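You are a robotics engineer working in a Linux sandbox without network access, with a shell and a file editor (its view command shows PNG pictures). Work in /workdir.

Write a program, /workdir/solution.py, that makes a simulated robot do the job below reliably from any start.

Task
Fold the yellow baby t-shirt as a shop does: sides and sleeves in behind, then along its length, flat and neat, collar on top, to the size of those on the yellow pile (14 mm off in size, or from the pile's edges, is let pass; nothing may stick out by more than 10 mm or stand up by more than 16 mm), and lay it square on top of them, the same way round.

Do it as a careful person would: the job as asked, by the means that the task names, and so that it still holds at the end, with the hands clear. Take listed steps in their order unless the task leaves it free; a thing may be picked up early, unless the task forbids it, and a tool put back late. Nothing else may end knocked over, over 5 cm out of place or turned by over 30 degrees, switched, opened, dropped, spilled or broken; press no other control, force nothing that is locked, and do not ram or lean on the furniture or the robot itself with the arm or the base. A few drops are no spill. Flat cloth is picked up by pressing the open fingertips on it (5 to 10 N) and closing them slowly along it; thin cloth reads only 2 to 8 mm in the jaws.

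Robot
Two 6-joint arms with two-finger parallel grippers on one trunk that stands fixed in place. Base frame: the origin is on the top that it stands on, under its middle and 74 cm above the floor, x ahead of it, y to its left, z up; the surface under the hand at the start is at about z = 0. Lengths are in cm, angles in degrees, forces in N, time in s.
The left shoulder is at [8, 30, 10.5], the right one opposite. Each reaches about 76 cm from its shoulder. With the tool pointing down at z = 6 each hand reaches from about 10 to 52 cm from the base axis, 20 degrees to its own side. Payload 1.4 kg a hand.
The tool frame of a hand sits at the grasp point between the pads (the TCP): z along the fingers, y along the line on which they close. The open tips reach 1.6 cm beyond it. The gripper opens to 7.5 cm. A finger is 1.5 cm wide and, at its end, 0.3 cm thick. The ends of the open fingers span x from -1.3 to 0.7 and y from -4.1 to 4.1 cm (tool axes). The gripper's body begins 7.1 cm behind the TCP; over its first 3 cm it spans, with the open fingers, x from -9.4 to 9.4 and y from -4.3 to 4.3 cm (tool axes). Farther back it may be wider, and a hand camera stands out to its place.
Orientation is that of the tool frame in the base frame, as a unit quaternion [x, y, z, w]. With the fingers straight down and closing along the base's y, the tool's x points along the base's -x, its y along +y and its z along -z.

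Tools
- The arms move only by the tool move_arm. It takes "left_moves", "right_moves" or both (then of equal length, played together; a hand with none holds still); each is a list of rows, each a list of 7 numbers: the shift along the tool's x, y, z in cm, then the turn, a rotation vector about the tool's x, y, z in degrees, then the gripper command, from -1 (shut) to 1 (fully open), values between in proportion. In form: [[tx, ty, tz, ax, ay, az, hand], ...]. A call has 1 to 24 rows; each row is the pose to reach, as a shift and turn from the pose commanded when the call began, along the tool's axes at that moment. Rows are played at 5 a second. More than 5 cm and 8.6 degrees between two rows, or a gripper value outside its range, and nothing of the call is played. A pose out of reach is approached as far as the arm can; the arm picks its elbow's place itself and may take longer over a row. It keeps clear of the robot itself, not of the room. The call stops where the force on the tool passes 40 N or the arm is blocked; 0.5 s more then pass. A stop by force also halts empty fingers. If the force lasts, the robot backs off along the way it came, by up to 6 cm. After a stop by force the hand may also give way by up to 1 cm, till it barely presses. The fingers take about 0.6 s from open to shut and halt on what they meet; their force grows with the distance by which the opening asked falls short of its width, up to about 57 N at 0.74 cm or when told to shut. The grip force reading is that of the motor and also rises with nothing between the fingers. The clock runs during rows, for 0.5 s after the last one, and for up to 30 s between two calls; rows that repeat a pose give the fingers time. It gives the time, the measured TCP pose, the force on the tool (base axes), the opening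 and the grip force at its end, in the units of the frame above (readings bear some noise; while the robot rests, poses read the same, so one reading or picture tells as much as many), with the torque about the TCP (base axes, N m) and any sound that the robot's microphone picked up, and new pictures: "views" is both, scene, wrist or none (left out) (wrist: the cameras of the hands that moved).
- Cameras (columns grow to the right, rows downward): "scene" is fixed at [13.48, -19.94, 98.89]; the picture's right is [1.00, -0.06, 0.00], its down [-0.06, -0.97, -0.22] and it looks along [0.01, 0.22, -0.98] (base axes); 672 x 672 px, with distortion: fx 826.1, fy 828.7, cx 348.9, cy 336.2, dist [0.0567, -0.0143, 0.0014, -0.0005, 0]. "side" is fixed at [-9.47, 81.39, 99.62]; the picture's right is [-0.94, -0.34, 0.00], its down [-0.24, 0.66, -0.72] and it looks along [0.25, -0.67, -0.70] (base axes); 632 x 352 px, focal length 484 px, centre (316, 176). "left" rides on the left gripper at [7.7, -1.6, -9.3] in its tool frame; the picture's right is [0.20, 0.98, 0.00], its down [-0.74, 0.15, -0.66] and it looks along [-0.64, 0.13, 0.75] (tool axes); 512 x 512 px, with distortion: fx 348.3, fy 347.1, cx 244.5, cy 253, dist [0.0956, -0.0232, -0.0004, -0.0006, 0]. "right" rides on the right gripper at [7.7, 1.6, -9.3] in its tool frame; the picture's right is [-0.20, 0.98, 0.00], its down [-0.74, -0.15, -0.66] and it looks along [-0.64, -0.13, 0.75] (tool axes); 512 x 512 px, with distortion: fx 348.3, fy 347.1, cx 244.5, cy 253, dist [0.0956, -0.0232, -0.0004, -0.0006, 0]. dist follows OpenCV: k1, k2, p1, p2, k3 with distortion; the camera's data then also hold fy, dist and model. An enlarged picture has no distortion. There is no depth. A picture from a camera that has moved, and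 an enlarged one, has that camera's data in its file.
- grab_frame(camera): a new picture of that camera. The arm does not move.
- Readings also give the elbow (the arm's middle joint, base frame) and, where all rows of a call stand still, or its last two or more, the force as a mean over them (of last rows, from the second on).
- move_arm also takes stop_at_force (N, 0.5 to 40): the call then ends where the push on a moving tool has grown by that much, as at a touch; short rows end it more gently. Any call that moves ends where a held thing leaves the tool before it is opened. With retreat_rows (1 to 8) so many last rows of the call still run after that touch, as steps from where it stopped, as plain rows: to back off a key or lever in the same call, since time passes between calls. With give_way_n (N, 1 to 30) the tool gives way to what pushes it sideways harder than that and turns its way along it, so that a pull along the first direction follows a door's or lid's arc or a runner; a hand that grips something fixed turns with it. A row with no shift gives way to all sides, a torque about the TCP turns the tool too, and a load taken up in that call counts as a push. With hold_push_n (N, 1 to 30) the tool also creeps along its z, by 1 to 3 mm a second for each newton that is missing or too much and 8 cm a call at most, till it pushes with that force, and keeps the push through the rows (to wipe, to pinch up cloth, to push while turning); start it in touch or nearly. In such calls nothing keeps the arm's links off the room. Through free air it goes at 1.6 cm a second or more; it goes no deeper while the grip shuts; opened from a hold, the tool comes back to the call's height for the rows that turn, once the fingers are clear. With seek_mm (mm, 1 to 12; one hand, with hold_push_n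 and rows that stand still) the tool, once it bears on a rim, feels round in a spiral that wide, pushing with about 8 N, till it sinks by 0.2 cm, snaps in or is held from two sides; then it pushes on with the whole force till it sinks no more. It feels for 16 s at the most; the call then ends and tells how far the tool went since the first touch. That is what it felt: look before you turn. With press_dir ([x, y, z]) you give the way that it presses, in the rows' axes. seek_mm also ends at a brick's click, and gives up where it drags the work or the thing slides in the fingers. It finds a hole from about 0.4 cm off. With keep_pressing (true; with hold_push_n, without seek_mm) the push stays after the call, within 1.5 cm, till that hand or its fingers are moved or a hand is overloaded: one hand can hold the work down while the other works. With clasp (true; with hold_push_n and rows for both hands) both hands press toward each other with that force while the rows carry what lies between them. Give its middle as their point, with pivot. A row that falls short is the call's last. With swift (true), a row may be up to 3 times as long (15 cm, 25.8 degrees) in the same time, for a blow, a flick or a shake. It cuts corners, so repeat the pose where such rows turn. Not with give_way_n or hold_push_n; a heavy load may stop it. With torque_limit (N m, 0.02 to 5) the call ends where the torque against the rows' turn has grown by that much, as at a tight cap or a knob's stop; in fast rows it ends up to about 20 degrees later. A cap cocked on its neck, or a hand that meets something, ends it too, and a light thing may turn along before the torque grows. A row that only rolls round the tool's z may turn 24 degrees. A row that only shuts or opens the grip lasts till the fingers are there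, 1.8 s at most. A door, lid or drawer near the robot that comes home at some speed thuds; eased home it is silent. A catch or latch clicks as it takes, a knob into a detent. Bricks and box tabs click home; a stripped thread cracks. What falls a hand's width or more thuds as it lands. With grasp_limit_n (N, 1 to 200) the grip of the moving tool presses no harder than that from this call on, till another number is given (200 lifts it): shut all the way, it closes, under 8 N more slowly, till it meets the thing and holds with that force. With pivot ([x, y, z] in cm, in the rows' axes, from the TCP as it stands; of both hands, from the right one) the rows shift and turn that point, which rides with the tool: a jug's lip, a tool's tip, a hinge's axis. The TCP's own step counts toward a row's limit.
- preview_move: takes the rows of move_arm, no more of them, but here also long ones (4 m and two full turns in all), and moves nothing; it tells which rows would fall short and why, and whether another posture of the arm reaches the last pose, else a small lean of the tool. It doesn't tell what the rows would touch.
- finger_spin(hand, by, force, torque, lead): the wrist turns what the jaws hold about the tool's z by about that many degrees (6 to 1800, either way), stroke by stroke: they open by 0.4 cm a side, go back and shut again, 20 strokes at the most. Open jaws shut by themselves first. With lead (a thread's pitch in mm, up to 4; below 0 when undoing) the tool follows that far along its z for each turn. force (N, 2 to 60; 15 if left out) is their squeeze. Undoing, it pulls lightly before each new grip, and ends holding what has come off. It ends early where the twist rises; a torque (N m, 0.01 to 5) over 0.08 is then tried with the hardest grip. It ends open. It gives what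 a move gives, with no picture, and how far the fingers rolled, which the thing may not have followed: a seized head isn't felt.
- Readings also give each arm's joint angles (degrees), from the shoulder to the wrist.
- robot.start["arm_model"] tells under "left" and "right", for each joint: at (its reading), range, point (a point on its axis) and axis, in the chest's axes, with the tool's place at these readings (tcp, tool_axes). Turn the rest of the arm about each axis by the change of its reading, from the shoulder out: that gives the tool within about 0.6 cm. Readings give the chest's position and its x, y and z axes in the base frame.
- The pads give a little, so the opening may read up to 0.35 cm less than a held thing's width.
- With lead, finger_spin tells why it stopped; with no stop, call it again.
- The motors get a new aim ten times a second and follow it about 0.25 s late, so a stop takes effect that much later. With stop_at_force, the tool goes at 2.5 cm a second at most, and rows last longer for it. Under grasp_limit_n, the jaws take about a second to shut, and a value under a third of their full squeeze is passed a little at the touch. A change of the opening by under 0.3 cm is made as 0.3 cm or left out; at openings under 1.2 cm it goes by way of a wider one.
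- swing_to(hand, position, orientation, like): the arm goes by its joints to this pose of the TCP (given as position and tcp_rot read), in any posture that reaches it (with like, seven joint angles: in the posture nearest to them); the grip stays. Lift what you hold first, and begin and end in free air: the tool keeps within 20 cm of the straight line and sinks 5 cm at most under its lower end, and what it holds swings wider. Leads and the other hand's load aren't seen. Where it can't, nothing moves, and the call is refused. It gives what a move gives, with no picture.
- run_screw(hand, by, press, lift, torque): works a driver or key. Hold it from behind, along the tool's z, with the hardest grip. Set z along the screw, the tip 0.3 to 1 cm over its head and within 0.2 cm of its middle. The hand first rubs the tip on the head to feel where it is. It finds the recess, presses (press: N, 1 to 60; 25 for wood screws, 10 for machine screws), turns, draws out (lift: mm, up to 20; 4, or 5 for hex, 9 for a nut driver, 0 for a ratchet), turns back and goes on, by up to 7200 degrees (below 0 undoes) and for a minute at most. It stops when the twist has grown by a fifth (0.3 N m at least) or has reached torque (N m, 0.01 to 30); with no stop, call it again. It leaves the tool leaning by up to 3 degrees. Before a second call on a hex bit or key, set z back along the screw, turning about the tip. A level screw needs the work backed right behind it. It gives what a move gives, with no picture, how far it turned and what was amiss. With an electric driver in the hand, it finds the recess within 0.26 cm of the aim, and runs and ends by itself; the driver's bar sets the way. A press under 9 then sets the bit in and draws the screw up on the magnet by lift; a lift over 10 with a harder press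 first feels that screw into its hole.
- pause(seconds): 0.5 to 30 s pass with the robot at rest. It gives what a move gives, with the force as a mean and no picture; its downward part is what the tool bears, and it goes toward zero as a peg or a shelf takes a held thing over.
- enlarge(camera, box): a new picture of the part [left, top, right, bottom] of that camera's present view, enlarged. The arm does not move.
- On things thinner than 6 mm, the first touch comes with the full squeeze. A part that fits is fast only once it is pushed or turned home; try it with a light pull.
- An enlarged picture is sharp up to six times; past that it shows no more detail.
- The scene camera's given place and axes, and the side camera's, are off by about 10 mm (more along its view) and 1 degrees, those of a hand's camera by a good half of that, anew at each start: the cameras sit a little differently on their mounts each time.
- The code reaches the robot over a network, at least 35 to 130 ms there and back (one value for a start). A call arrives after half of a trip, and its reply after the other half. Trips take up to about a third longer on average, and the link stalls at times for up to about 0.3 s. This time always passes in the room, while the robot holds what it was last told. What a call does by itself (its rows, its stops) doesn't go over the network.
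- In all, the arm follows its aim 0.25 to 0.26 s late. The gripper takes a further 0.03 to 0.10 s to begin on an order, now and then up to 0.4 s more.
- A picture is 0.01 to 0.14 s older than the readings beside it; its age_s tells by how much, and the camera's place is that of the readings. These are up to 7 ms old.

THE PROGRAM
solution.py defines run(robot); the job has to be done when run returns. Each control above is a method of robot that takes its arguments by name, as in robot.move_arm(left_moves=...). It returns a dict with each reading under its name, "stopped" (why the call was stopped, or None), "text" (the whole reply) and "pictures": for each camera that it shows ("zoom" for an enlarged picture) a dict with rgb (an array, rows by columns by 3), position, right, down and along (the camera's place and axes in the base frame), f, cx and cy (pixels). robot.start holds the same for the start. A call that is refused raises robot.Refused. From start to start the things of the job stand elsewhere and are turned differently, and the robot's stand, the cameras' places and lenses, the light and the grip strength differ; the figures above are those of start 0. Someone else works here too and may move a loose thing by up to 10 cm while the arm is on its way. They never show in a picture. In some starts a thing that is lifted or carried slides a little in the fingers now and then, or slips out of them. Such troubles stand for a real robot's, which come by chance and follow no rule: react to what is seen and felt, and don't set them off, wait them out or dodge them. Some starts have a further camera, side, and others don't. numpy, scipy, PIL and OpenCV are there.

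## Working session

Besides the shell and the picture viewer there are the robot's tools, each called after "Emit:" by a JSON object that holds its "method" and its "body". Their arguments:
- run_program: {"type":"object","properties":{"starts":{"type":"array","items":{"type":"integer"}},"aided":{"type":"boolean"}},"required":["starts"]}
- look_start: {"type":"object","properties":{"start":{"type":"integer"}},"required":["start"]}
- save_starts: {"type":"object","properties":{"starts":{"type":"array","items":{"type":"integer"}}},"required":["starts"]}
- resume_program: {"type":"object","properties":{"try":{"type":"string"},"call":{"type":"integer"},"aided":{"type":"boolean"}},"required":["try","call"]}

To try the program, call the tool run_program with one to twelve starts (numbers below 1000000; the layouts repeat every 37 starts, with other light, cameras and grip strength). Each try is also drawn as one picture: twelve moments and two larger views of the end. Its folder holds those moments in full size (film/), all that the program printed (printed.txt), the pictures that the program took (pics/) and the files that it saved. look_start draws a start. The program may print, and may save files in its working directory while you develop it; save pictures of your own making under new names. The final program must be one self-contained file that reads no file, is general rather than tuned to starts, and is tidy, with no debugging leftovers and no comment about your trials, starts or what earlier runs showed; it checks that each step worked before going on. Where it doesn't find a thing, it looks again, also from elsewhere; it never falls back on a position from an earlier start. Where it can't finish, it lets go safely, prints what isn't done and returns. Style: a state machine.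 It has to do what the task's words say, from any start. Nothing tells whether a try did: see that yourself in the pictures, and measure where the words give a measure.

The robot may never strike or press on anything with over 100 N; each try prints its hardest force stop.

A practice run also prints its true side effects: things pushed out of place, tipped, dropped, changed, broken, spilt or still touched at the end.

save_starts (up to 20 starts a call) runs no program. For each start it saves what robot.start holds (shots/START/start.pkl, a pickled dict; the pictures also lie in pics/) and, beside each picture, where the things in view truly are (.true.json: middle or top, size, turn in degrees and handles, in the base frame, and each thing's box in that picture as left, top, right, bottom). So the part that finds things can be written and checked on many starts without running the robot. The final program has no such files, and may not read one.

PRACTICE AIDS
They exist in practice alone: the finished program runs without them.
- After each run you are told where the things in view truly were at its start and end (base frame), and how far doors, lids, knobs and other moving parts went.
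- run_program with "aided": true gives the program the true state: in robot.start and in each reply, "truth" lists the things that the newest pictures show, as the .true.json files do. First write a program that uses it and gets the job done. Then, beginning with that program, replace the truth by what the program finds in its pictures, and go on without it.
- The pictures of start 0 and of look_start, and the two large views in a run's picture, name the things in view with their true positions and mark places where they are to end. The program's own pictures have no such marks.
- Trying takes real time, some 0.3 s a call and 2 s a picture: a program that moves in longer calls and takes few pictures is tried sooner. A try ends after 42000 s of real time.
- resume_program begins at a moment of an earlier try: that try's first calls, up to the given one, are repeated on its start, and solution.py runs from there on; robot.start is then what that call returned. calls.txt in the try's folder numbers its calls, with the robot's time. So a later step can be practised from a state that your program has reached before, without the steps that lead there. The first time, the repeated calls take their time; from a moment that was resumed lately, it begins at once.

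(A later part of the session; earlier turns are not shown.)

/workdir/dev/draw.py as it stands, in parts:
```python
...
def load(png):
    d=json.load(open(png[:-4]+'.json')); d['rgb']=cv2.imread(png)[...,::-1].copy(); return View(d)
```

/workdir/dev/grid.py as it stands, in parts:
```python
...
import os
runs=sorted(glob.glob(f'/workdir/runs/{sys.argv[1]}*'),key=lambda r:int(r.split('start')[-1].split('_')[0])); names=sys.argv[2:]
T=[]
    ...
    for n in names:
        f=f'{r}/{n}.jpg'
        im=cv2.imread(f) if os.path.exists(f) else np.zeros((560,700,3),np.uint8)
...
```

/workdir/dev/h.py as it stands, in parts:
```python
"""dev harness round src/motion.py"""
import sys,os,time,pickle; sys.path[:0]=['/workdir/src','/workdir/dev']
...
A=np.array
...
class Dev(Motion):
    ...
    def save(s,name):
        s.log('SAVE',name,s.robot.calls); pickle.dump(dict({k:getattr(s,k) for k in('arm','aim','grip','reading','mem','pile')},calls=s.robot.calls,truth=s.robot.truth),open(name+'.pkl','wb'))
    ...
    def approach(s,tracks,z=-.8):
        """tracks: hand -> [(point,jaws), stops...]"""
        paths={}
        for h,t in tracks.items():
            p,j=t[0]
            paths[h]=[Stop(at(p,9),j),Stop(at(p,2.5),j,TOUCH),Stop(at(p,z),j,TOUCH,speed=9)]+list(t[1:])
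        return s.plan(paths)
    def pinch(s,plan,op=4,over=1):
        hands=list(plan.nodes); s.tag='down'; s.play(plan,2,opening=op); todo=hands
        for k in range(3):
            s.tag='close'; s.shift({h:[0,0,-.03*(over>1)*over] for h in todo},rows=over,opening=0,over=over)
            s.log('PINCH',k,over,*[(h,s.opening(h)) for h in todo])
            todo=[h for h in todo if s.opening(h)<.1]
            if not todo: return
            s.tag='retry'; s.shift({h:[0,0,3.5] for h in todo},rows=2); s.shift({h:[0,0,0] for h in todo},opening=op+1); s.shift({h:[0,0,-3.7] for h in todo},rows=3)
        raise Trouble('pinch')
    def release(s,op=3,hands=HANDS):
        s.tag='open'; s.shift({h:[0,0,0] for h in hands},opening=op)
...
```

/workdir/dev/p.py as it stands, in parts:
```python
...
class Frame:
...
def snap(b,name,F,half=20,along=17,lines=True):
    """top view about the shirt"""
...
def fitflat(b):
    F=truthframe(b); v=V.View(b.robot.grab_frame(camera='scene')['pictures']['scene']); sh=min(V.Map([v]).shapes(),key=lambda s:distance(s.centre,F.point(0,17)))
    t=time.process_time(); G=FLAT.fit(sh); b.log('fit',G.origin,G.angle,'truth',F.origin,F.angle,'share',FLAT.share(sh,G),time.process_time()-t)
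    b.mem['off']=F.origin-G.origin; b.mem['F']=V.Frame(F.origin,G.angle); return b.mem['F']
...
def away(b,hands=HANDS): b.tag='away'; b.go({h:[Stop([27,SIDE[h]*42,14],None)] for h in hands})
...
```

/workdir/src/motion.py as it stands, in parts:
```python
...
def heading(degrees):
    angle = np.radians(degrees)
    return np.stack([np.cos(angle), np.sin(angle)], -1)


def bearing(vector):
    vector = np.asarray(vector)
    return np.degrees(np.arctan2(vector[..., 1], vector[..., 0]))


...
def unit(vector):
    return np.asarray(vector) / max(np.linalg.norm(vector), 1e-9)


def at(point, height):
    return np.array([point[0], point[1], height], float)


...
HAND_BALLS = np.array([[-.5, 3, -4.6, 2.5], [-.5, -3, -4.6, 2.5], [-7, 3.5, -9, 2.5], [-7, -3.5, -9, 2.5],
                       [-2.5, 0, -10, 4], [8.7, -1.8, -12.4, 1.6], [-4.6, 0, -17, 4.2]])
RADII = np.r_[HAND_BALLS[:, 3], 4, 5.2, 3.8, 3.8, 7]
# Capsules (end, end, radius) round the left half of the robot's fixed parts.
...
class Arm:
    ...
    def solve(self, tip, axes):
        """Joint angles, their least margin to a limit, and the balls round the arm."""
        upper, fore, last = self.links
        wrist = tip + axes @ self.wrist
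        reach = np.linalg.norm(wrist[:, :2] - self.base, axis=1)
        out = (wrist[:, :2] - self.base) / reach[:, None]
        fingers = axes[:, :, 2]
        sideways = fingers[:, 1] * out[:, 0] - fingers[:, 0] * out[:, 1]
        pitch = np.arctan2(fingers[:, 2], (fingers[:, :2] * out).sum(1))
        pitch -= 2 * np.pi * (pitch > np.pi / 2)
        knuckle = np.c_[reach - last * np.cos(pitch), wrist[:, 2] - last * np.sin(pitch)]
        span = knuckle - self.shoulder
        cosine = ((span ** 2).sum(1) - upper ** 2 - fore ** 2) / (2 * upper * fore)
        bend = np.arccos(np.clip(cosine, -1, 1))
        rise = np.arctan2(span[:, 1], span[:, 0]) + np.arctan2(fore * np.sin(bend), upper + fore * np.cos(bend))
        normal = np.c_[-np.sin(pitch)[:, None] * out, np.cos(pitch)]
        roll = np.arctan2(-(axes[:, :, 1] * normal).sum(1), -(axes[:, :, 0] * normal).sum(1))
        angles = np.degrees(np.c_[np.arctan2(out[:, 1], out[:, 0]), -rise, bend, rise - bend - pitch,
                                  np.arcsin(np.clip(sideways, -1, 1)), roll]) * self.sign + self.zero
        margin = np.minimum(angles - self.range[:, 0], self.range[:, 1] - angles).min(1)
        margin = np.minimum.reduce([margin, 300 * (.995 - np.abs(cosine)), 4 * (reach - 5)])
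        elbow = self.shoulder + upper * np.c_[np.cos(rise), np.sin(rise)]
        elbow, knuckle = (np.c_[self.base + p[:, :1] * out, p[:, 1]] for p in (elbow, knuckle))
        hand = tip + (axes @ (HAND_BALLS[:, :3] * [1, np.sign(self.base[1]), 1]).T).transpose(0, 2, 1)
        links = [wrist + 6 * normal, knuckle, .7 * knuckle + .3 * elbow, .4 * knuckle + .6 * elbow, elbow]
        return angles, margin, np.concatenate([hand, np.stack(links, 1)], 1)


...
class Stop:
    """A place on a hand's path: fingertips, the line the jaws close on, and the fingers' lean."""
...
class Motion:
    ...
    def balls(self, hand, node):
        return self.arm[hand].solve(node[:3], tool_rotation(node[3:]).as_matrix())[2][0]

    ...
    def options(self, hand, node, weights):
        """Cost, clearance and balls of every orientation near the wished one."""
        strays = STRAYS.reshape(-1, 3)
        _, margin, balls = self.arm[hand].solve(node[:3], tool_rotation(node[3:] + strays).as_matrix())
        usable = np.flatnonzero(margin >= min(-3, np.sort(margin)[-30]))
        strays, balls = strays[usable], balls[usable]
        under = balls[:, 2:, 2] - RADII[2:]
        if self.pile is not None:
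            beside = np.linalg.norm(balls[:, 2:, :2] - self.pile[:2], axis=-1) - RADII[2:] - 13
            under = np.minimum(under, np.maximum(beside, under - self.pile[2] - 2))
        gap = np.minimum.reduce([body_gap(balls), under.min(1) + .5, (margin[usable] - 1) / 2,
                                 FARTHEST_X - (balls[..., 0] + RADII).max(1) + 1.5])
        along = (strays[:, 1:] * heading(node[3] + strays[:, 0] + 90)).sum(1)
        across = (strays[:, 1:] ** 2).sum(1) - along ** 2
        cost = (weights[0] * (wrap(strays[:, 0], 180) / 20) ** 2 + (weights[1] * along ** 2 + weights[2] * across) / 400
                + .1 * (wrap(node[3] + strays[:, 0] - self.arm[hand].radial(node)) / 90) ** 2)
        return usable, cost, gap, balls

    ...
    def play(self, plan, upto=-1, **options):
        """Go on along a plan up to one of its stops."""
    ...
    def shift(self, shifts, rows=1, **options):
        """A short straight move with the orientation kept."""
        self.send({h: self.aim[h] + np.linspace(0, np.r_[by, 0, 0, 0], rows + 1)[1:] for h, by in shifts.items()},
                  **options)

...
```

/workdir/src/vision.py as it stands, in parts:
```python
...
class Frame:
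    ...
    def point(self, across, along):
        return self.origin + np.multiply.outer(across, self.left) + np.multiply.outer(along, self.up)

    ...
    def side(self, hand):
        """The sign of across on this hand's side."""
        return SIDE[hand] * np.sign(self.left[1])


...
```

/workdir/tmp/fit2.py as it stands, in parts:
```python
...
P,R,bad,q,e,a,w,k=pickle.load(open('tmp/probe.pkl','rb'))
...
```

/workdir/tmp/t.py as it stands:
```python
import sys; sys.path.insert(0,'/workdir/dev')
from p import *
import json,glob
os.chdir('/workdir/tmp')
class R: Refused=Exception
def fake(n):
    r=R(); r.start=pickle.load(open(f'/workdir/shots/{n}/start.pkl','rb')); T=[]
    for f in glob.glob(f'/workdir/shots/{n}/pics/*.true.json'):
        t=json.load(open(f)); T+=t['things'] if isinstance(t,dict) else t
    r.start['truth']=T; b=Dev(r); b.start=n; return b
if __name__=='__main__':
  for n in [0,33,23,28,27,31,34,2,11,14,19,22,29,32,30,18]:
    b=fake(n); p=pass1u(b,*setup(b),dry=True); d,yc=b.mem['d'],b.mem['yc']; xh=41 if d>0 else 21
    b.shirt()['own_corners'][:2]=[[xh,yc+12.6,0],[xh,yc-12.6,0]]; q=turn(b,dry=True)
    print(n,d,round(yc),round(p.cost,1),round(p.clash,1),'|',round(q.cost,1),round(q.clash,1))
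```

View /workdir/tmp/a.jpg

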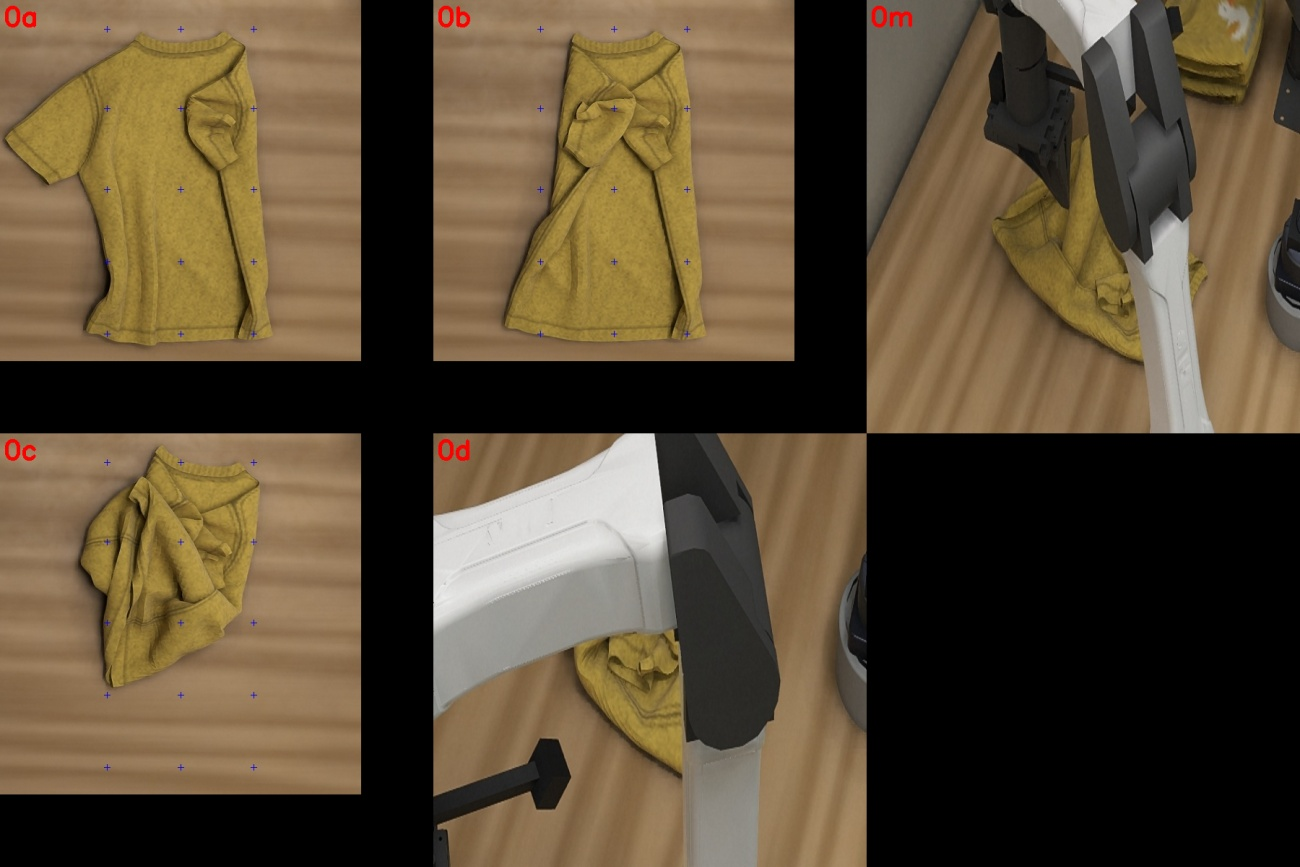

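```bash
cd /workdir
cat >> dev/p.py <<'EOF'
def tuck(b,P,v0,Q,v,H=13.5,L=12,drag=4,op=3.5,zr=1.5,zl=3,tilt=15,dry=False,look=None,rel=2.5,taut=.3,across=False):
    """P,Q: hand -> pinch and final crease points; v0,v: toward the flap"""
    j0,j=bearing(v0)+90*across,bearing(v)+90*across; m=sum(Q.values())/len(Q); tr={}; Hd=(1,.6,.3)
    for h in P:
        q=Q[h]+taut*unit(Q[h]-m)-v*1.2; p=P[h]
        tr[h]=[(p,j0),Stop(at(p-v0*1.5,5),j0,Hd,speed=14),Stop(at(q-v*(L+drag),H),j,Hd),Stop(at(q-v*(drag+2),zl+.5),j,Hd,-v*tilt*.5,speed=15),Stop(at(q,zr),j,Hd,-v*tilt,speed=10),Stop(at(q+v*1.5,zr+5),j,HOLD)]
    plan=b.approach(tr)
    if dry: return plan
    b.pinch(plan,op); b.tag='tuck'
    if look: b.play(plan,4); look()
    b.play(plan,6); b.release(rel,list(P)); b.play(plan); away(b,list(P))
def sidetuck(b,F,G,s,hemhand,c=8.5,**k):
    U={hemhand:1.3,OTHER[hemhand]:30}
    return tuck(b,{h:F.point(s*c,U[h]) for h in HANDS},s*F.left,{h:G.point(s*c,U[h]) for h in HANDS},s*G.left,**k)
def endtuck(b,F,G,u=16,w=6.3,**k):
    return tuck(b,{h:F.point(F.side(h)*w,u) for h in HANDS},-F.up,{h:G.point(G.side(h)*w,u) for h in HANDS},-G.up,**{**dict(H=17.5,L=15,drag=3,op=4,zr=2.2,zl=4),**k})
def centred(c,a): return V.Frame(A(c)-17*heading(a),a)
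EOF
cat > tmp/k.py <<'EOF'
import sys; sys.path.insert(0,'/workdir/tmp')
from t import *
r=R(); r.start={}; b=Dev(r,'016_start0/s2'); F=V.Frame([47.1,5.95],180)
for a in(180,160,145,120,90):
  G=centred([30,5],a); out=[]
  for X,s in((F,1),(G,-1)):
    p=sidetuck(b,X,G,s,'right',dry=True); out+=[round(p.cost),round(p.clash,1),'|']
  for ac in(0,1):
    p=endtuck(b,G,G,dry=True,across=ac); out+=[round(p.cost),round(p.clash,1),'|']
  print(a,*out)
EOF
python3 tmp/k.py
```

```text
180 14 -1.6 | 32 -1.3 | 85 -0.3 | 18 -0.9 |
160 12 -1.5 | 23 -1.5 | 85 -0.0 | 8 -1.2 |
145 10 -1.4 | 12 -3.2 | 62 -0.7 | 7 -1.2 |
120 13 -1.4 | 5 -1.8 | 56 -1.3 | 14 -1.3 |
90 26 -1.0 | 5 -2.5 | 95 -1.1 | 51 -1.3 |
```

```bash
cd /workdir && cat > solution.py <<'EOF'
import sys; sys.path.insert(0,'/workdir/dev')
from p import *
@safe
def run(robot):
    b=Dev(robot,'016_start0/s2'); F=fitflat(b); G=centred([30,5],155); b.mem['G']=G
    sidetuck(b,F,G,1,'right'); snap(b,'a',G,20); b.save('s3')
    sidetuck(b,G,G,-1,'right'); b.mem['z']=1.2; snap(b,'b',G,20); b.save('s4')
    endtuck(b,G,G); b.mem['z']=2; snap(b,'c',G,20); b.save('s5')
EOF
```

```text
(no output)
```

Emit:
{"method": "resume_program", "body": {"try": "016_start0", "call": 15, "aided": true}}

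```text
start 0: the program ran to its end; ended at 78 s after 12 calls; force stops 0; side effects: baby tee is still touched; picture: runs/025_start0/film.png
truly, at the start (base frame, cm): yellow baby t-shirt middle [20.5, 1.5, 1.7], its own corners (two of the hem, then the upper outer ends) [[21.0, 5.8, 0.2], [18.4, 2.6, 0.2], [28.9, -4.2, 0.2], [13.4, -1.0, 1.2]], the middle of its top edge [16.7, 9.4, 0.3], 35% lying open; folded baby t-shirt middle [22.5, -26.2, 5.0], turned -89.0 degrees; folded baby t-shirt middle [22.9, -26.9, 3.0], turned -88.0 degrees; folded baby t-shirt middle [23.2, -26.4, 1.0], turned -91.0 degrees; aloe sample pack middle [5.5, 54.5, 1.2], turned -86.0 degrees
truly, at the end (base frame, cm): yellow baby t-shirt middle [30.8, 6.8, 0.7], its own corners (two of the hem, then the upper outer ends) [[50.6, 12.2, 1.6], [45.4, -4.7, 0.2], [22.9, 9.9, 0.9], [24.4, 22.6, 0.7]], the middle of its top edge [16.3, 11.0, 1.6], 70% lying open; camomile sample pack middle [24.5, 54.5, 1.2], turned -88.0 degrees; folded baby t-shirt middle [23.2, -26.4, 1.0], turned -91.0 degrees; folded baby t-shirt middle [22.5, -26.2, 5.0], turned -89.0 degrees; folded baby t-shirt middle [22.9, -26.9, 3.0], turned -88.0 degrees
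truly, parts that move: teal sample box inner wall turns from 90 (shut) to 0 (open) degrees: -0 at the start, -0 to -0 on the way, -0 at the end; teal sample box right front ear turns from 90 (shut) to 0 (open) degrees: -0 at the start, -0 to -0 on the way, -0 at the end; teal sample box front wall turns from 90 (shut) to 0 (open) degrees: -0 at the start, -0 to -0 on the way, -0 at the end
TROUBLE a pose is out of reach
```

```bash
cd /workdir && grep -E "truth|PINCH|TROUBLE|SAVE" runs/025_start0/log.txt | cut -c1-150; python3 - <<'EOF'
import cv2,numpy as np
cv2.imwrite('/workdir/tmp/a.jpg',np.hstack([cv2.imread(f'/workdir/runs/025_start0/{n}.jpg') for n in 'abc']))
EOF
```

```text
fit [45.20199041  5.98040742] 180.01389174468918 truth [47.1   5.95] 179.73555981837995 share 1.0 0.17208781000000006
PINCH 0 1 ('left', 0.28) ('right', 0.25)
   truth a 2.9 [[-12.4, 1.0], [3.7, 0.1], [-1.0, 25.7], [-15.1, 28.4], [-0.1, 32.6]] {'centre': [29.8, 6.0, 0.7], 'lies_open': 0.7}
SAVE s3 23
PINCH 0 1 ('left', 0.3) ('right', 0.0)
TROUBLE a pose is out of reach ['right hand out of reach, approached as far as the arm can: row 2 (row 2: joint 4 at its end (1 is at the shoulder); s[ WARN:0@0.010] global loadsave.cpp:275 findDecoder imread_('/workdir/runs/025_start0/b.jpg'): can't open/read file: check file path/integrity
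[ WARN:0@0.010] global loadsave.cpp:275 findDecoder imread_('/workdir/runs/025_start0/c.jpg'): can't open/read file: check file path/integrity
Traceback (most recent call last):
  File "<stdin>", line 2, in <module>
ValueError: all the input arrays must have same number of dimensions, but the array at index 0 has 3 dimension(s) and the array at index 1 has 1 dimension(s)
```

View /workdir/tmp/a.jpg

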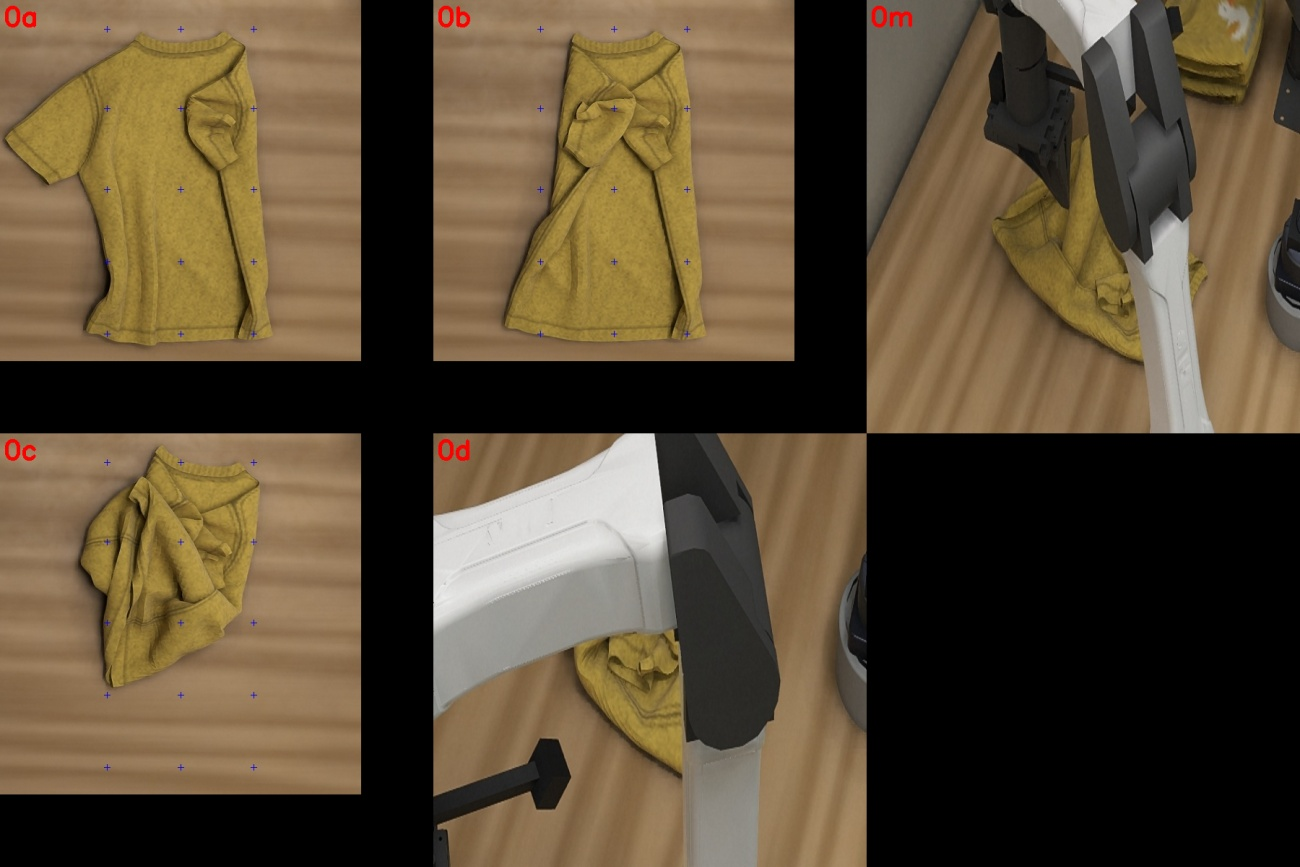

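```bash
cd /workdir && tail -12 runs/025_start0/log.txt | cut -c1-200; cat > dev/row.py <<'EOF'
import sys,cv2,numpy as np,glob,os
# row.py RUN names... : the pictures that exist, side by side
T=[]
for r in sorted(glob.glob(f'/workdir/runs/{sys.argv[1]}*'),key=lambda r:int(r.split('start')[-1].split('_')[0])):
    for n in sys.argv[2:]:
        if os.path.exists(f'{r}/{n}.jpg'):
            s=int(os.environ.get('S',380)); im=cv2.resize(cv2.imread(f'{r}/{n}.jpg'),(s,s),interpolation=cv2.INTER_AREA); cv2.putText(im,r.split('start')[-1]+n,(4,20),0,.7,(0,0,255),2); T.append(im)
T=T or [np.zeros((20,20,3),np.uint8)]; c=min(len(T),int(os.environ.get('C',4))); T+=[0*T[0]]*(-len(T)%c)
cv2.imwrite('/workdir/tmp/a.jpg',np.vstack([np.hstack(T[i:i+c]) for i in range(0,len(T),c)]),[1,92])
EOF
S=450 python3 dev/row.py 025 a
```

```text
open #20 t=59.5 w=127 | l [14.9  3.9  1.5] d=[ 0.  -0.1 -0. ] [-25.   6.  14.] o=2.48 | r [41.3 -8.4  1.2] d=[-0.1 -0.  -0.3] [-25.  14.  14.] o=2.45
open #21 t=60.6 w=134 | l [14.3  2.6  6.3] d=[ 0.1  0.  -0.2] [-25.   0.   0.] o=2.48 | r [40.7 -9.9  6.5] d=[-0.1 -0.1  0. ] [-25.   8.   0.] o=2.45
  plan cost=0.2 clash=-3.1 cpu=0.3
away #22 t=63.4 w=137 | l [26.8 42.1 14. ] d=[-0.2  0.1  0. ] [30.  2.  1.] o=2.48 | r [ 26.9 -42.1  14. ] d=[-0.1 -0.1 -0. ] [-30.   2.  -1.] o=2.45
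   truth a 2.9 [[-12.4, 1.0], [3.7, 0.1], [-1.0, 25.7], [-15.1, 28.4], [-0.1, 32.6]] {'centre': [29.8, 6.0, 0.7], 'lies_open': 0.7}
SAVE s3 23
  plan cost=17.9 clash=-1.3 cpu=0.7
down #25 t=71.6 w=158 | l [21.7 18.2  0.2] d=[-0.1  0.   1. ] [-25.   0.   0.] o=3.45 | r [48.5  6.5  1.4] d=[0.7 0.4 2.2] [155.   8.   0.] o=3.45
close #26 t=77.1 w=262 | l [21.6 18.   0.2] d=[-0.2 -0.2  1. ] [-25.   0.   0.] o=0.3 | r [48.5  6.4  1.1] d=[0.7 0.3 1.9] [155.   8.   0.] o=0.0
PINCH 0 1 ('left', 0.3) ('right', 0.0)
TROUBLE a pose is out of reach ['right hand out of reach, approached as far as the arm can: row 2 (row 2: joint 4 at its end (1 is at the shoulder); short by 0.6 cm and 0.0 degrees)']
retry #27 t=78.1 w=276 | r [48.   5.9  2.1] d=[0. 0. 0.] [155.   9.  -0.] o=0.0
```

View /workdir/tmp/a.jpg

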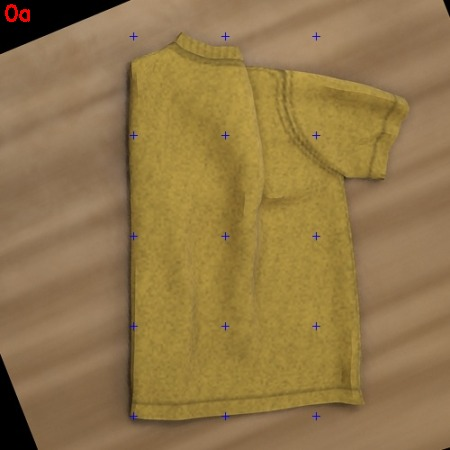

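```bash
cd /workdir && cat > solution.py <<'EOF'
import sys; sys.path.insert(0,'/workdir/dev')
from p import *
@safe
def run(robot):
    b=Dev(robot,'016_start0/s2'); F=fitflat(b); G=centred([29,3],178); b.mem['G']=G
    sidetuck(b,F,G,1,'right',drag=5); snap(b,'a',G,20); b.save('s3')
    G2=centred([29,5],178); b.mem['G']=G2
    sidetuck(b,G,G2,-1,'left',drag=4); b.mem['z']=1.2; snap(b,'b',G2,20); b.save('s4')
    G3=centred([32,5],178); b.mem['G']=G3
    endtuck(b,G2,G3); b.mem['z']=2; snap(b,'c',G3,20); b.save('s5')
EOF
cat > tmp/k.py <<'EOF'
import sys; sys.path.insert(0,'/workdir/tmp')
from t import *
r=R(); r.start={}; b=Dev(r,'016_start0/s2'); F=V.Frame([47.1,5.95],180);G=centred([29,3],178);G2=centred([29,5],178)
for p in(sidetuck(b,F,G,1,'right',drag=5,dry=True),sidetuck(b,G,G2,-1,'left',dry=True),endtuck(b,G2,centred([32,5],178),dry=True)): print(p.cost,p.clash)
EOF
python3 tmp/k.py
```

```text
13.024862008498689 -1.419586942168504
13.656872790526522 -1.1316037106704329
98.85506770244608 -0.046113707764215306
```

Emit:
{"method": "resume_program", "body": {"try": "016_start0", "call": 15, "aided": true}}

```text
start 0: the program ran to its end; ended at 81 s after 12 calls; force stops 0; side effects: baby tee is still touched; picture: runs/026_start0/film.png
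truly, at the start (base frame, cm): yellow baby t-shirt middle [20.5, 1.5, 1.7], its own corners (two of the hem, then the upper outer ends) [[21.0, 5.8, 0.2], [18.4, 2.6, 0.2], [28.9, -4.2, 0.2], [13.4, -1.0, 1.2]], the middle of its top edge [16.7, 9.4, 0.3], 35% lying open; folded baby t-shirt middle [22.5, -26.2, 5.0], turned -89.0 degrees; folded baby t-shirt middle [22.9, -26.9, 3.0], turned -88.0 degrees; folded baby t-shirt middle [23.2, -26.4, 1.0], turned -91.0 degrees; aloe sample pack middle [5.5, 54.5, 1.2], turned -86.0 degrees
truly, at the end (base frame, cm): yellow baby t-shirt middle [28.7, 4.7, 0.8], its own corners (two of the hem, then the upper outer ends) [[47.0, 12.2, 0.2], [45.9, -0.7, 0.1], [20.1, -6.2, 0.1], [23.3, 10.8, 0.1]], the middle of its top edge [13.2, 5.4, 0.2], 63% lying open; folded baby t-shirt middle [23.2, -26.4, 1.0], turned -91.0 degrees; folded baby t-shirt middle [22.5, -26.2, 5.0], turned -89.0 degrees; folded baby t-shirt middle [22.9, -26.9, 3.0], turned -88.0 degrees; rose sample pack middle [15.0, 54.5, 1.2], turned -95.0 degrees; aloe sample pack middle [5.5, 54.5, 1.2], turned -86.0 degrees; camomile sample pack middle [24.5, 54.5, 1.2], turned -88.0 degrees
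truly, parts that move: teal sample box inner wall turns from 90 (shut) to 0 (open) degrees: -0 at the start, -0 to -0 on the way, -0 at the end; teal sample box right front ear turns from 90 (shut) to 0 (open) degrees: -0 at the start, -0 to -0 on the way, -0 at the end; teal sample box front wall turns from 90 (shut) to 0 (open) degrees: -0 at the start, -0 to -0 on the way, -0 at the end
TROUBLE a pose is out of reach
```

```bash
cd /workdir && grep -E "truth|PINCH|TROUBLE|SAVE" runs/026_start0/log.txt | cut -c1-150; S=420 python3 dev/row.py 026 a b c
```

```text
fit [45.20199041  5.98040742] 180.01389174468918 truth [47.1   5.95] 179.73555981837995 share 1.0 0.12351519
PINCH 0 1 ('left', 0.28) ('right', 0.25)
   truth a 2.3 [[-12.0, -0.6], [3.5, 0.1], [9.6, 25.5], [-19.8, 24.6], [0.0, 32.7]] {'centre': [28.8, 4.6, 0.6], 'lies_open': 0.78}
SAVE s3 23
PINCH 0 1 ('left', 0.35) ('right', 0.15)
TROUBLE a pose is out of reach ['right hand out of reach, approached as far as the arm can: row 17 (row 17: the arm would meet the other arm; short by
```

View /workdir/tmp/a.jpg

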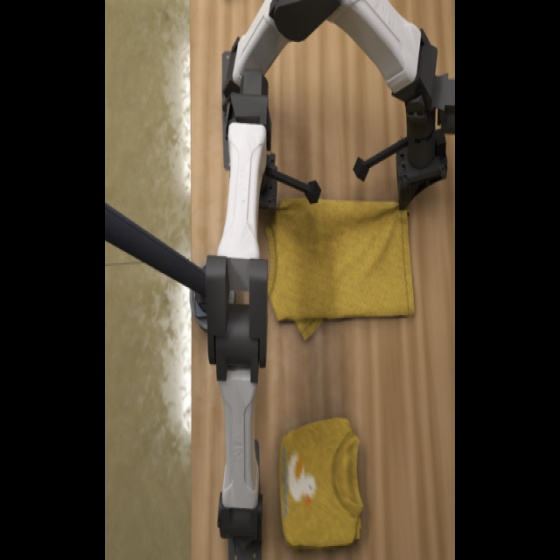

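```bash
cd /workdir && tail -5 runs/026_start0/log.txt | cut -c1-260; python3 - <<'EOF'
import cv2,glob
f=sorted(glob.glob('/workdir/runs/026_start0/film/*'))[-1]; im=cv2.imread(f); print(f,im.shape); cv2.imwrite('/workdir/tmp/a.jpg',cv2.resize(im,(560,560),interpolation=cv2.INTER_AREA))
EOF
cat tmp/fit2.py | head -40; python3 -c "
import pickle; d=pickle.load(open('tmp/probe.pkl','rb')); print(type(d),len(d)); print(d[0])
import collections,re; print(collections.Counter(str(x[-1])[:0]+' '.join(re.findall(r'would meet [a-z ]+',str(x[-1]))[:1]) for x in d))"
```

```text
down #25 t=71.8 w=152 | l [45.3 11.   0.3] d=[0.3 0.1 1.1] [-2. 16.  0.] o=3.48 | r [16.6 12.1  1. ] d=[0.3 0.2 1.8] [178.   0.   0.] o=3.48
close #26 t=77.5 w=260 | l [45.4 10.9  0.4] d=[ 0.4 -0.1  1.2] [-2. 16.  0.] o=0.35 | r [16.7 11.8  0.9] d=[ 0.4 -0.2  1.7] [178.   0.   0.] o=0.15
PINCH 0 1 ('left', 0.35) ('right', 0.15)
TROUBLE a pose is out of reach ['right hand out of reach, approached as far as the arm can: row 17 (row 17: the arm would meet the other arm; short by 0.3 cm and 0.0 degrees)']
tuck #27 t=81.4 w=322 | l [45.2 11.7  1.2] d=[0. 0. 0.] [ -2.  15. -23.] o=0.35 | r [16.  12.5  1.8] d=[0. 0. 0.] [178.  -0.  -6.] o=0.15
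/workdir/runs/026_start0/film/11_81s.png (400, 640, 3)
import pickle,numpy as np
from scipy.optimize import least_squares
A=np.array
P,R,bad,q,e,a,w,k=pickle.load(open('tmp/probe.pkl','rb'))
def seg(p,a,b):
    d=b-a;t=np.clip((p-a)@d/(d@d),0,1);return np.linalg.norm(p-a-t[:,None]*d,axis=1)
hand0=A([[0,0,0,3],[0,0,-7,5],[7.7,-1.6,-9.3,3],[-4.4,0,-12,4.5],[-4.4,0,-17,4.5]],float)
obs0=A([[0,0,0,0,0,8,5],[0,0,8,-3,0,40,4],[6,30,0,6,30,10,6],[6,22,0,6,38,0,4.]])
x0=np.r_[hand0.ravel(),obs0.ravel(),5,4]
def clear(x,full=False):
    H=x[:20].reshape(5,4);O=x[20:48].reshape(4,7)
    pts=[(P+R@h[:3],h[3]) for h in H]+[(w+x[48]*k,x[49])]
    D=A([[seg(np.c_[p[:,0],np.abs(p[:,1]),p[:,2]],o[:3],o[3:6])-o[6]-r for o in O] for p,r in pts])
    return D if full else D.min((0,1))
s=np.where(bad,-1,1)
f=lambda x:np.r_[np.maximum(0,.3-s*clear(x)),.25*(x-x0)]
r=least_squares(f,x0,loss='soft_l1',max_nfev=60)
c=clear(r.x);print('err',((c>0)==bad).mean(),[(t,int((bad&(c>t)).sum()),int((~bad&(c<t)).sum())) for t in(0,.5,1,2)])
print(r.x[:20].reshape(5,4).round(1),r.x[20:48].reshape(4,7).round(1),r.x[48:].round(1),sep='\n')
D=clear(r.x,True).reshape(24,-1);print(np.bincount(D.argmin(0)[bad],minlength=24).reshape(6,4))
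<class 'tuple'> 8
[[15.3571816  -6.2800238   1.5       ]
 [ 9.87639857  9.71658752 14.57111114]
 [10.44014005 -5.13479    24.31025078]
 ...
 [16.00272714 -7.23963608 16.60143215]
 [ 8.73015854 29.78545396  1.5       ]
 [13.24133741  6.95299072  1.5       ]]
Counter({'': 8})
```

View /workdir/tmp/a.jpg

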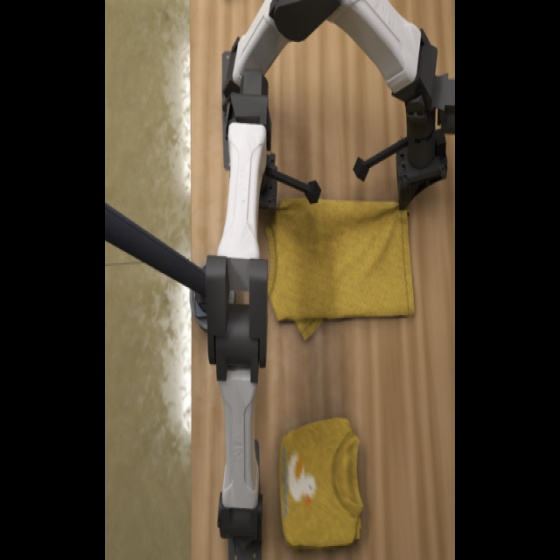

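```bash
cd /workdir && python3 - <<'EOF'
s=open('src/motion.py').read()
s=s.replace("RADII = np.r_[HAND_BALLS[:, 3], 4, 5.2, 3.8, 3.8, 7]","RADII = np.r_[HAND_BALLS[:, 3], 4, 5.2, 3.8, 3.8, 7, 4.5, 4.5, 5]")
s=s.replace("""        elbow, knuckle = (np.c_[self.base + p[:, :1] * out, p[:, 1]] for p in (elbow, knuckle))
""","""        shoulder, elbow, knuckle = (np.c_[self.base + p[:, :1] * out, p[:, 1]]
                                    for p in (0 * elbow + self.shoulder, elbow, knuckle))
""")
s=s.replace("""        links = [wrist + 6 * normal, knuckle, .7 * knuckle + .3 * elbow, .4 * knuckle + .6 * elbow, elbow]
""","""        links = [wrist + 6 * normal, knuckle, .7 * knuckle + .3 * elbow, .4 * knuckle + .6 * elbow, elbow,
                 .7 * elbow + .3 * shoulder, .45 * elbow + .55 * shoulder, .2 * elbow + .8 * shoulder]
""")
s=s.replace("under = balls[:, 2:, 2] - RADII[2:]","under = balls[:, 2:12, 2] - RADII[2:12]").replace("balls[:, 2:, :2] - self.pile[:2], axis=-1) - RADII[2:]","balls[:, 2:12, :2] - self.pile[:2], axis=-1) - RADII[2:12]")
open('src/motion.py','w').write(s)
s=open('dev/p.py').read()
s=s.replace("Stop(at(q-v*(L+drag),H),j,Hd),Stop(","Stop(at(q-v*(L+drag),H),j,Hd if H<20 else (1,.1,.1)),Stop(at(q-v*(L*.6+drag),H*.55),j,Hd,speed=18),Stop(").replace("b.play(plan,6); b.release(rel,list(P)); b.play(plan); away","b.play(plan,7); b.release(rel,list(P)); b.play(plan); away")
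s=s.replace("""            b.tag='retry'""","XX")
open('dev/p.py','w').write(s)
s=open('dev/h.py').read()
s=s.replace("s.shift({h:[0,0,3.5] for h in todo},rows=2); s.shift({h:[0,0,0] for h in todo},opening=op+1); s.shift({h:[0,0,-3.7] for h in todo},rows=3)","s.shift({h:[0,0,2.5] for h in todo},rows=2); s.shift({h:[0,0,0] for h in todo},opening=op+1); s.shift({h:[0,0,-2.8] for h in todo},rows=3)")
open('dev/h.py','w').write(s)
EOF
cat > tmp/k.py <<'EOF'
import sys; sys.path.insert(0,'/workdir/tmp')
from t import *
r=R(); r.start={}; b=Dev(r,'016_start0/s2'); F=V.Frame([47.1,5.95],180)
p=sidetuck(b,centred([29,3],178),centred([29,5],178),-1,'left',dry=True); print('026:',p.cost,p.clash)
for a in(135,120,105,90):
 for c in([27,5],[30,5]):
  G=centred(c,a); out=[]
  for p in(sidetuck(b,F,G,1,'right',H=26,L=21,dry=True),sidetuck(b,G,G,-1,'right',H=16,L=12,drag=3,dry=True),endtuck(b,G,G,dry=True),endtuck(b,G,G,dry=True,across=1)): out+=[round(p.cost),round(p.clash,1),'|']
  print(a,c,*out)
EOF
python3 tmp/k.py
```

```text
026: 20.92883560263928 -1.347333036716261
135 [27, 5] 12 -1.5 | 6 -1.6 | 62 -0.6 | 7 -1.2 |
135 [30, 5] 11 -1.1 | 10 -1.6 | 58 -0.6 | 7 -1.2 |
120 [27, 5] 15 -1.2 | 3 -1.8 | 54 -0.9 | 12 -1.2 |
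120 [30, 5] 14 -1.4 | 5 -1.8 | 57 -1.2 | 14 -1.3 |
105 [27, 5] 18 -0.3 | 5 -1.3 | 30 -0.9 | 22 -1.0 |
105 [30, 5] 17 -1.2 | 6 -1.8 | 33 -0.9 | 29 -0.7 |
90 [27, 5] 27 -1.2 | 6 -1.2 | 86 -0.7 | 41 -1.3 |
90 [30, 5] 25 -1.0 | 5 -1.9 | 97 -1.0 | 52 -1.3 |
```

```bash
cd /workdir && cat > solution.py <<'EOF'
import sys; sys.path.insert(0,'/workdir/dev')
from p import *
@safe
def run(robot):
    b=Dev(robot,'016_start0/s2'); F=fitflat(b); G=centred([28,6],115); b.mem['G']=G
    sidetuck(b,F,G,1,'right',H=26,L=21); snap(b,'a',G,20); b.save('s3')
    sidetuck(b,G,G,-1,'right',H=16,L=12,drag=3); b.mem['z']=1.2; snap(b,'b',G,20); b.save('s4')
    endtuck(b,G,G); b.mem['z']=2; snap(b,'c',G,20); b.save('s5')
EOF
```

```text
(no output)
```

Emit:
{"method": "resume_program", "body": {"try": "016_start0", "call": 15, "aided": true}}

```text
start 0: the program ran to its end; ended at 97 s after 20 calls; force stops 0; side effects: baby tee is still touched; picture: runs/027_start0/film.png
truly, at the start (base frame, cm): yellow baby t-shirt middle [20.5, 1.5, 1.7], its own corners (two of the hem, then the upper outer ends) [[21.0, 5.8, 0.2], [18.4, 2.6, 0.2], [28.9, -4.2, 0.2], [13.4, -1.0, 1.2]], the middle of its top edge [16.7, 9.4, 0.3], 35% lying open; folded baby t-shirt middle [22.5, -26.2, 5.0], turned -89.0 degrees; folded baby t-shirt middle [22.9, -26.9, 3.0], turned -88.0 degrees; folded baby t-shirt middle [23.2, -26.4, 1.0], turned -91.0 degrees; aloe sample pack middle [5.5, 54.5, 1.2], turned -86.0 degrees
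truly, at the end (base frame, cm): yellow baby t-shirt middle [27.5, 7.3, 1.4], its own corners (two of the hem, then the upper outer ends) [[40.8, -3.4, 0.2], [33.8, -7.7, 0.2], [26.7, 14.5, 0.1], [25.9, 13.7, 0.6]], the middle of its top edge [22.2, 20.4, 0.3], 53% lying open; folded baby t-shirt middle [22.5, -26.2, 5.0], turned -89.0 degrees; folded baby t-shirt middle [23.2, -26.4, 1.0], turned -91.0 degrees; folded baby t-shirt middle [22.9, -26.9, 3.0], turned -88.0 degrees
truly, parts that move: teal sample box inner wall turns from 90 (shut) to 0 (open) degrees: -0 at the start, -0 to -0 on the way, -0 at the end; teal sample box right front ear turns from 90 (shut) to 0 (open) degrees: -0 at the start, -0 to -0 on the way, -0 at the end; teal sample box front wall turns from 90 (shut) to 0 (open) degrees: -0 at the start, -0 to -0 on the way, -0 at the end
TROUBLE stopped in row 3 (right hand): the held thing left the tool; the commanded pose is now the measured one
```

```bash
cd /workdir && grep -E "truth|PINCH|TROUBLE|SAVE" runs/027_start0/log.txt | cut -c1-150; S=420 python3 dev/row.py 027 a b c
```

```text
fit [45.20199041  5.98040742] 180.01389174468918 truth [47.1   5.95] 179.73555981837995 share 1.0 0.14710641999999996
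PINCH 0 1 ('left', 0.28) ('right', 0.25)
   truth a 2.0 [[-12.3, -0.2], [3.7, 0.4], [-1.2, 26.2], [-20.0, 25.0], [-0.1, 33.2]] {'centre': [29.5, 7.5, 0.6], 'lies_open': 0.79}
SAVE s3 24
PINCH 0 1 ('left', 0.35) ('right', 0.17)
   truth b 3.0 [[-5.4, -0.1], [2.2, 1.1], [-2.5, 25.7], [-1.5, 25.4], [-0.2, 33.1]] {'centre': [27.2, 7.0, 1.0], 'lies_open': 0.58}
SAVE s4 31
PINCH 0 1 ('left', 0.45) ('right', 0.12)
TROUBLE stopped in row 3 (right hand): the held thing left the tool; the commanded pose is now the measured one []
```

View /workdir/tmp/a.jpg

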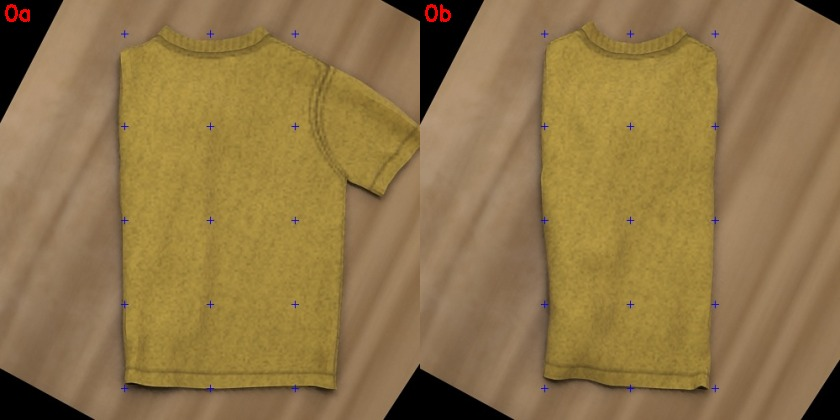

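```bash
cd /workdir && tail -7 runs/027_start0/log.txt | cut -c1-200
grep -h "PINCH" runs/02*/log.txt | wc -l
```

```text
SAVE s4 31
  plan cost=49.1 clash=-0.8 cpu=0.6
down #33 t=94.0 w=277 | l [34.1  7.8  0.3] d=[-0.   0.   1.1] [25.  0.  0.] o=3.95 | r [22.8  2.7  1. ] d=[0.  0.2 1.8] [190.  32.   8.] o=3.98
close #34 t=95.5 w=311 | l [34.   7.7  0.3] d=[-0.1 -0.1  1.1] [25.  0.  0.] o=0.45 | r [23.3  2.8  0.8] d=[0.6 0.4 1.6] [190.  32.   8.] o=0.12
PINCH 0 1 ('left', 0.45) ('right', 0.12)
TROUBLE stopped in row 3 (right hand): the held thing left the tool; the commanded pose is now the measured one []
tuck #35 t=96.6 w=328 | l [33.4  8.7  4.2] d=[0. 0. 0.] [25. -1. -0.] o=0.42 | r [22.3  3.6  4.3] d=[0. 0. 0.] [-170.   32.   15.] o=0.0
39
```

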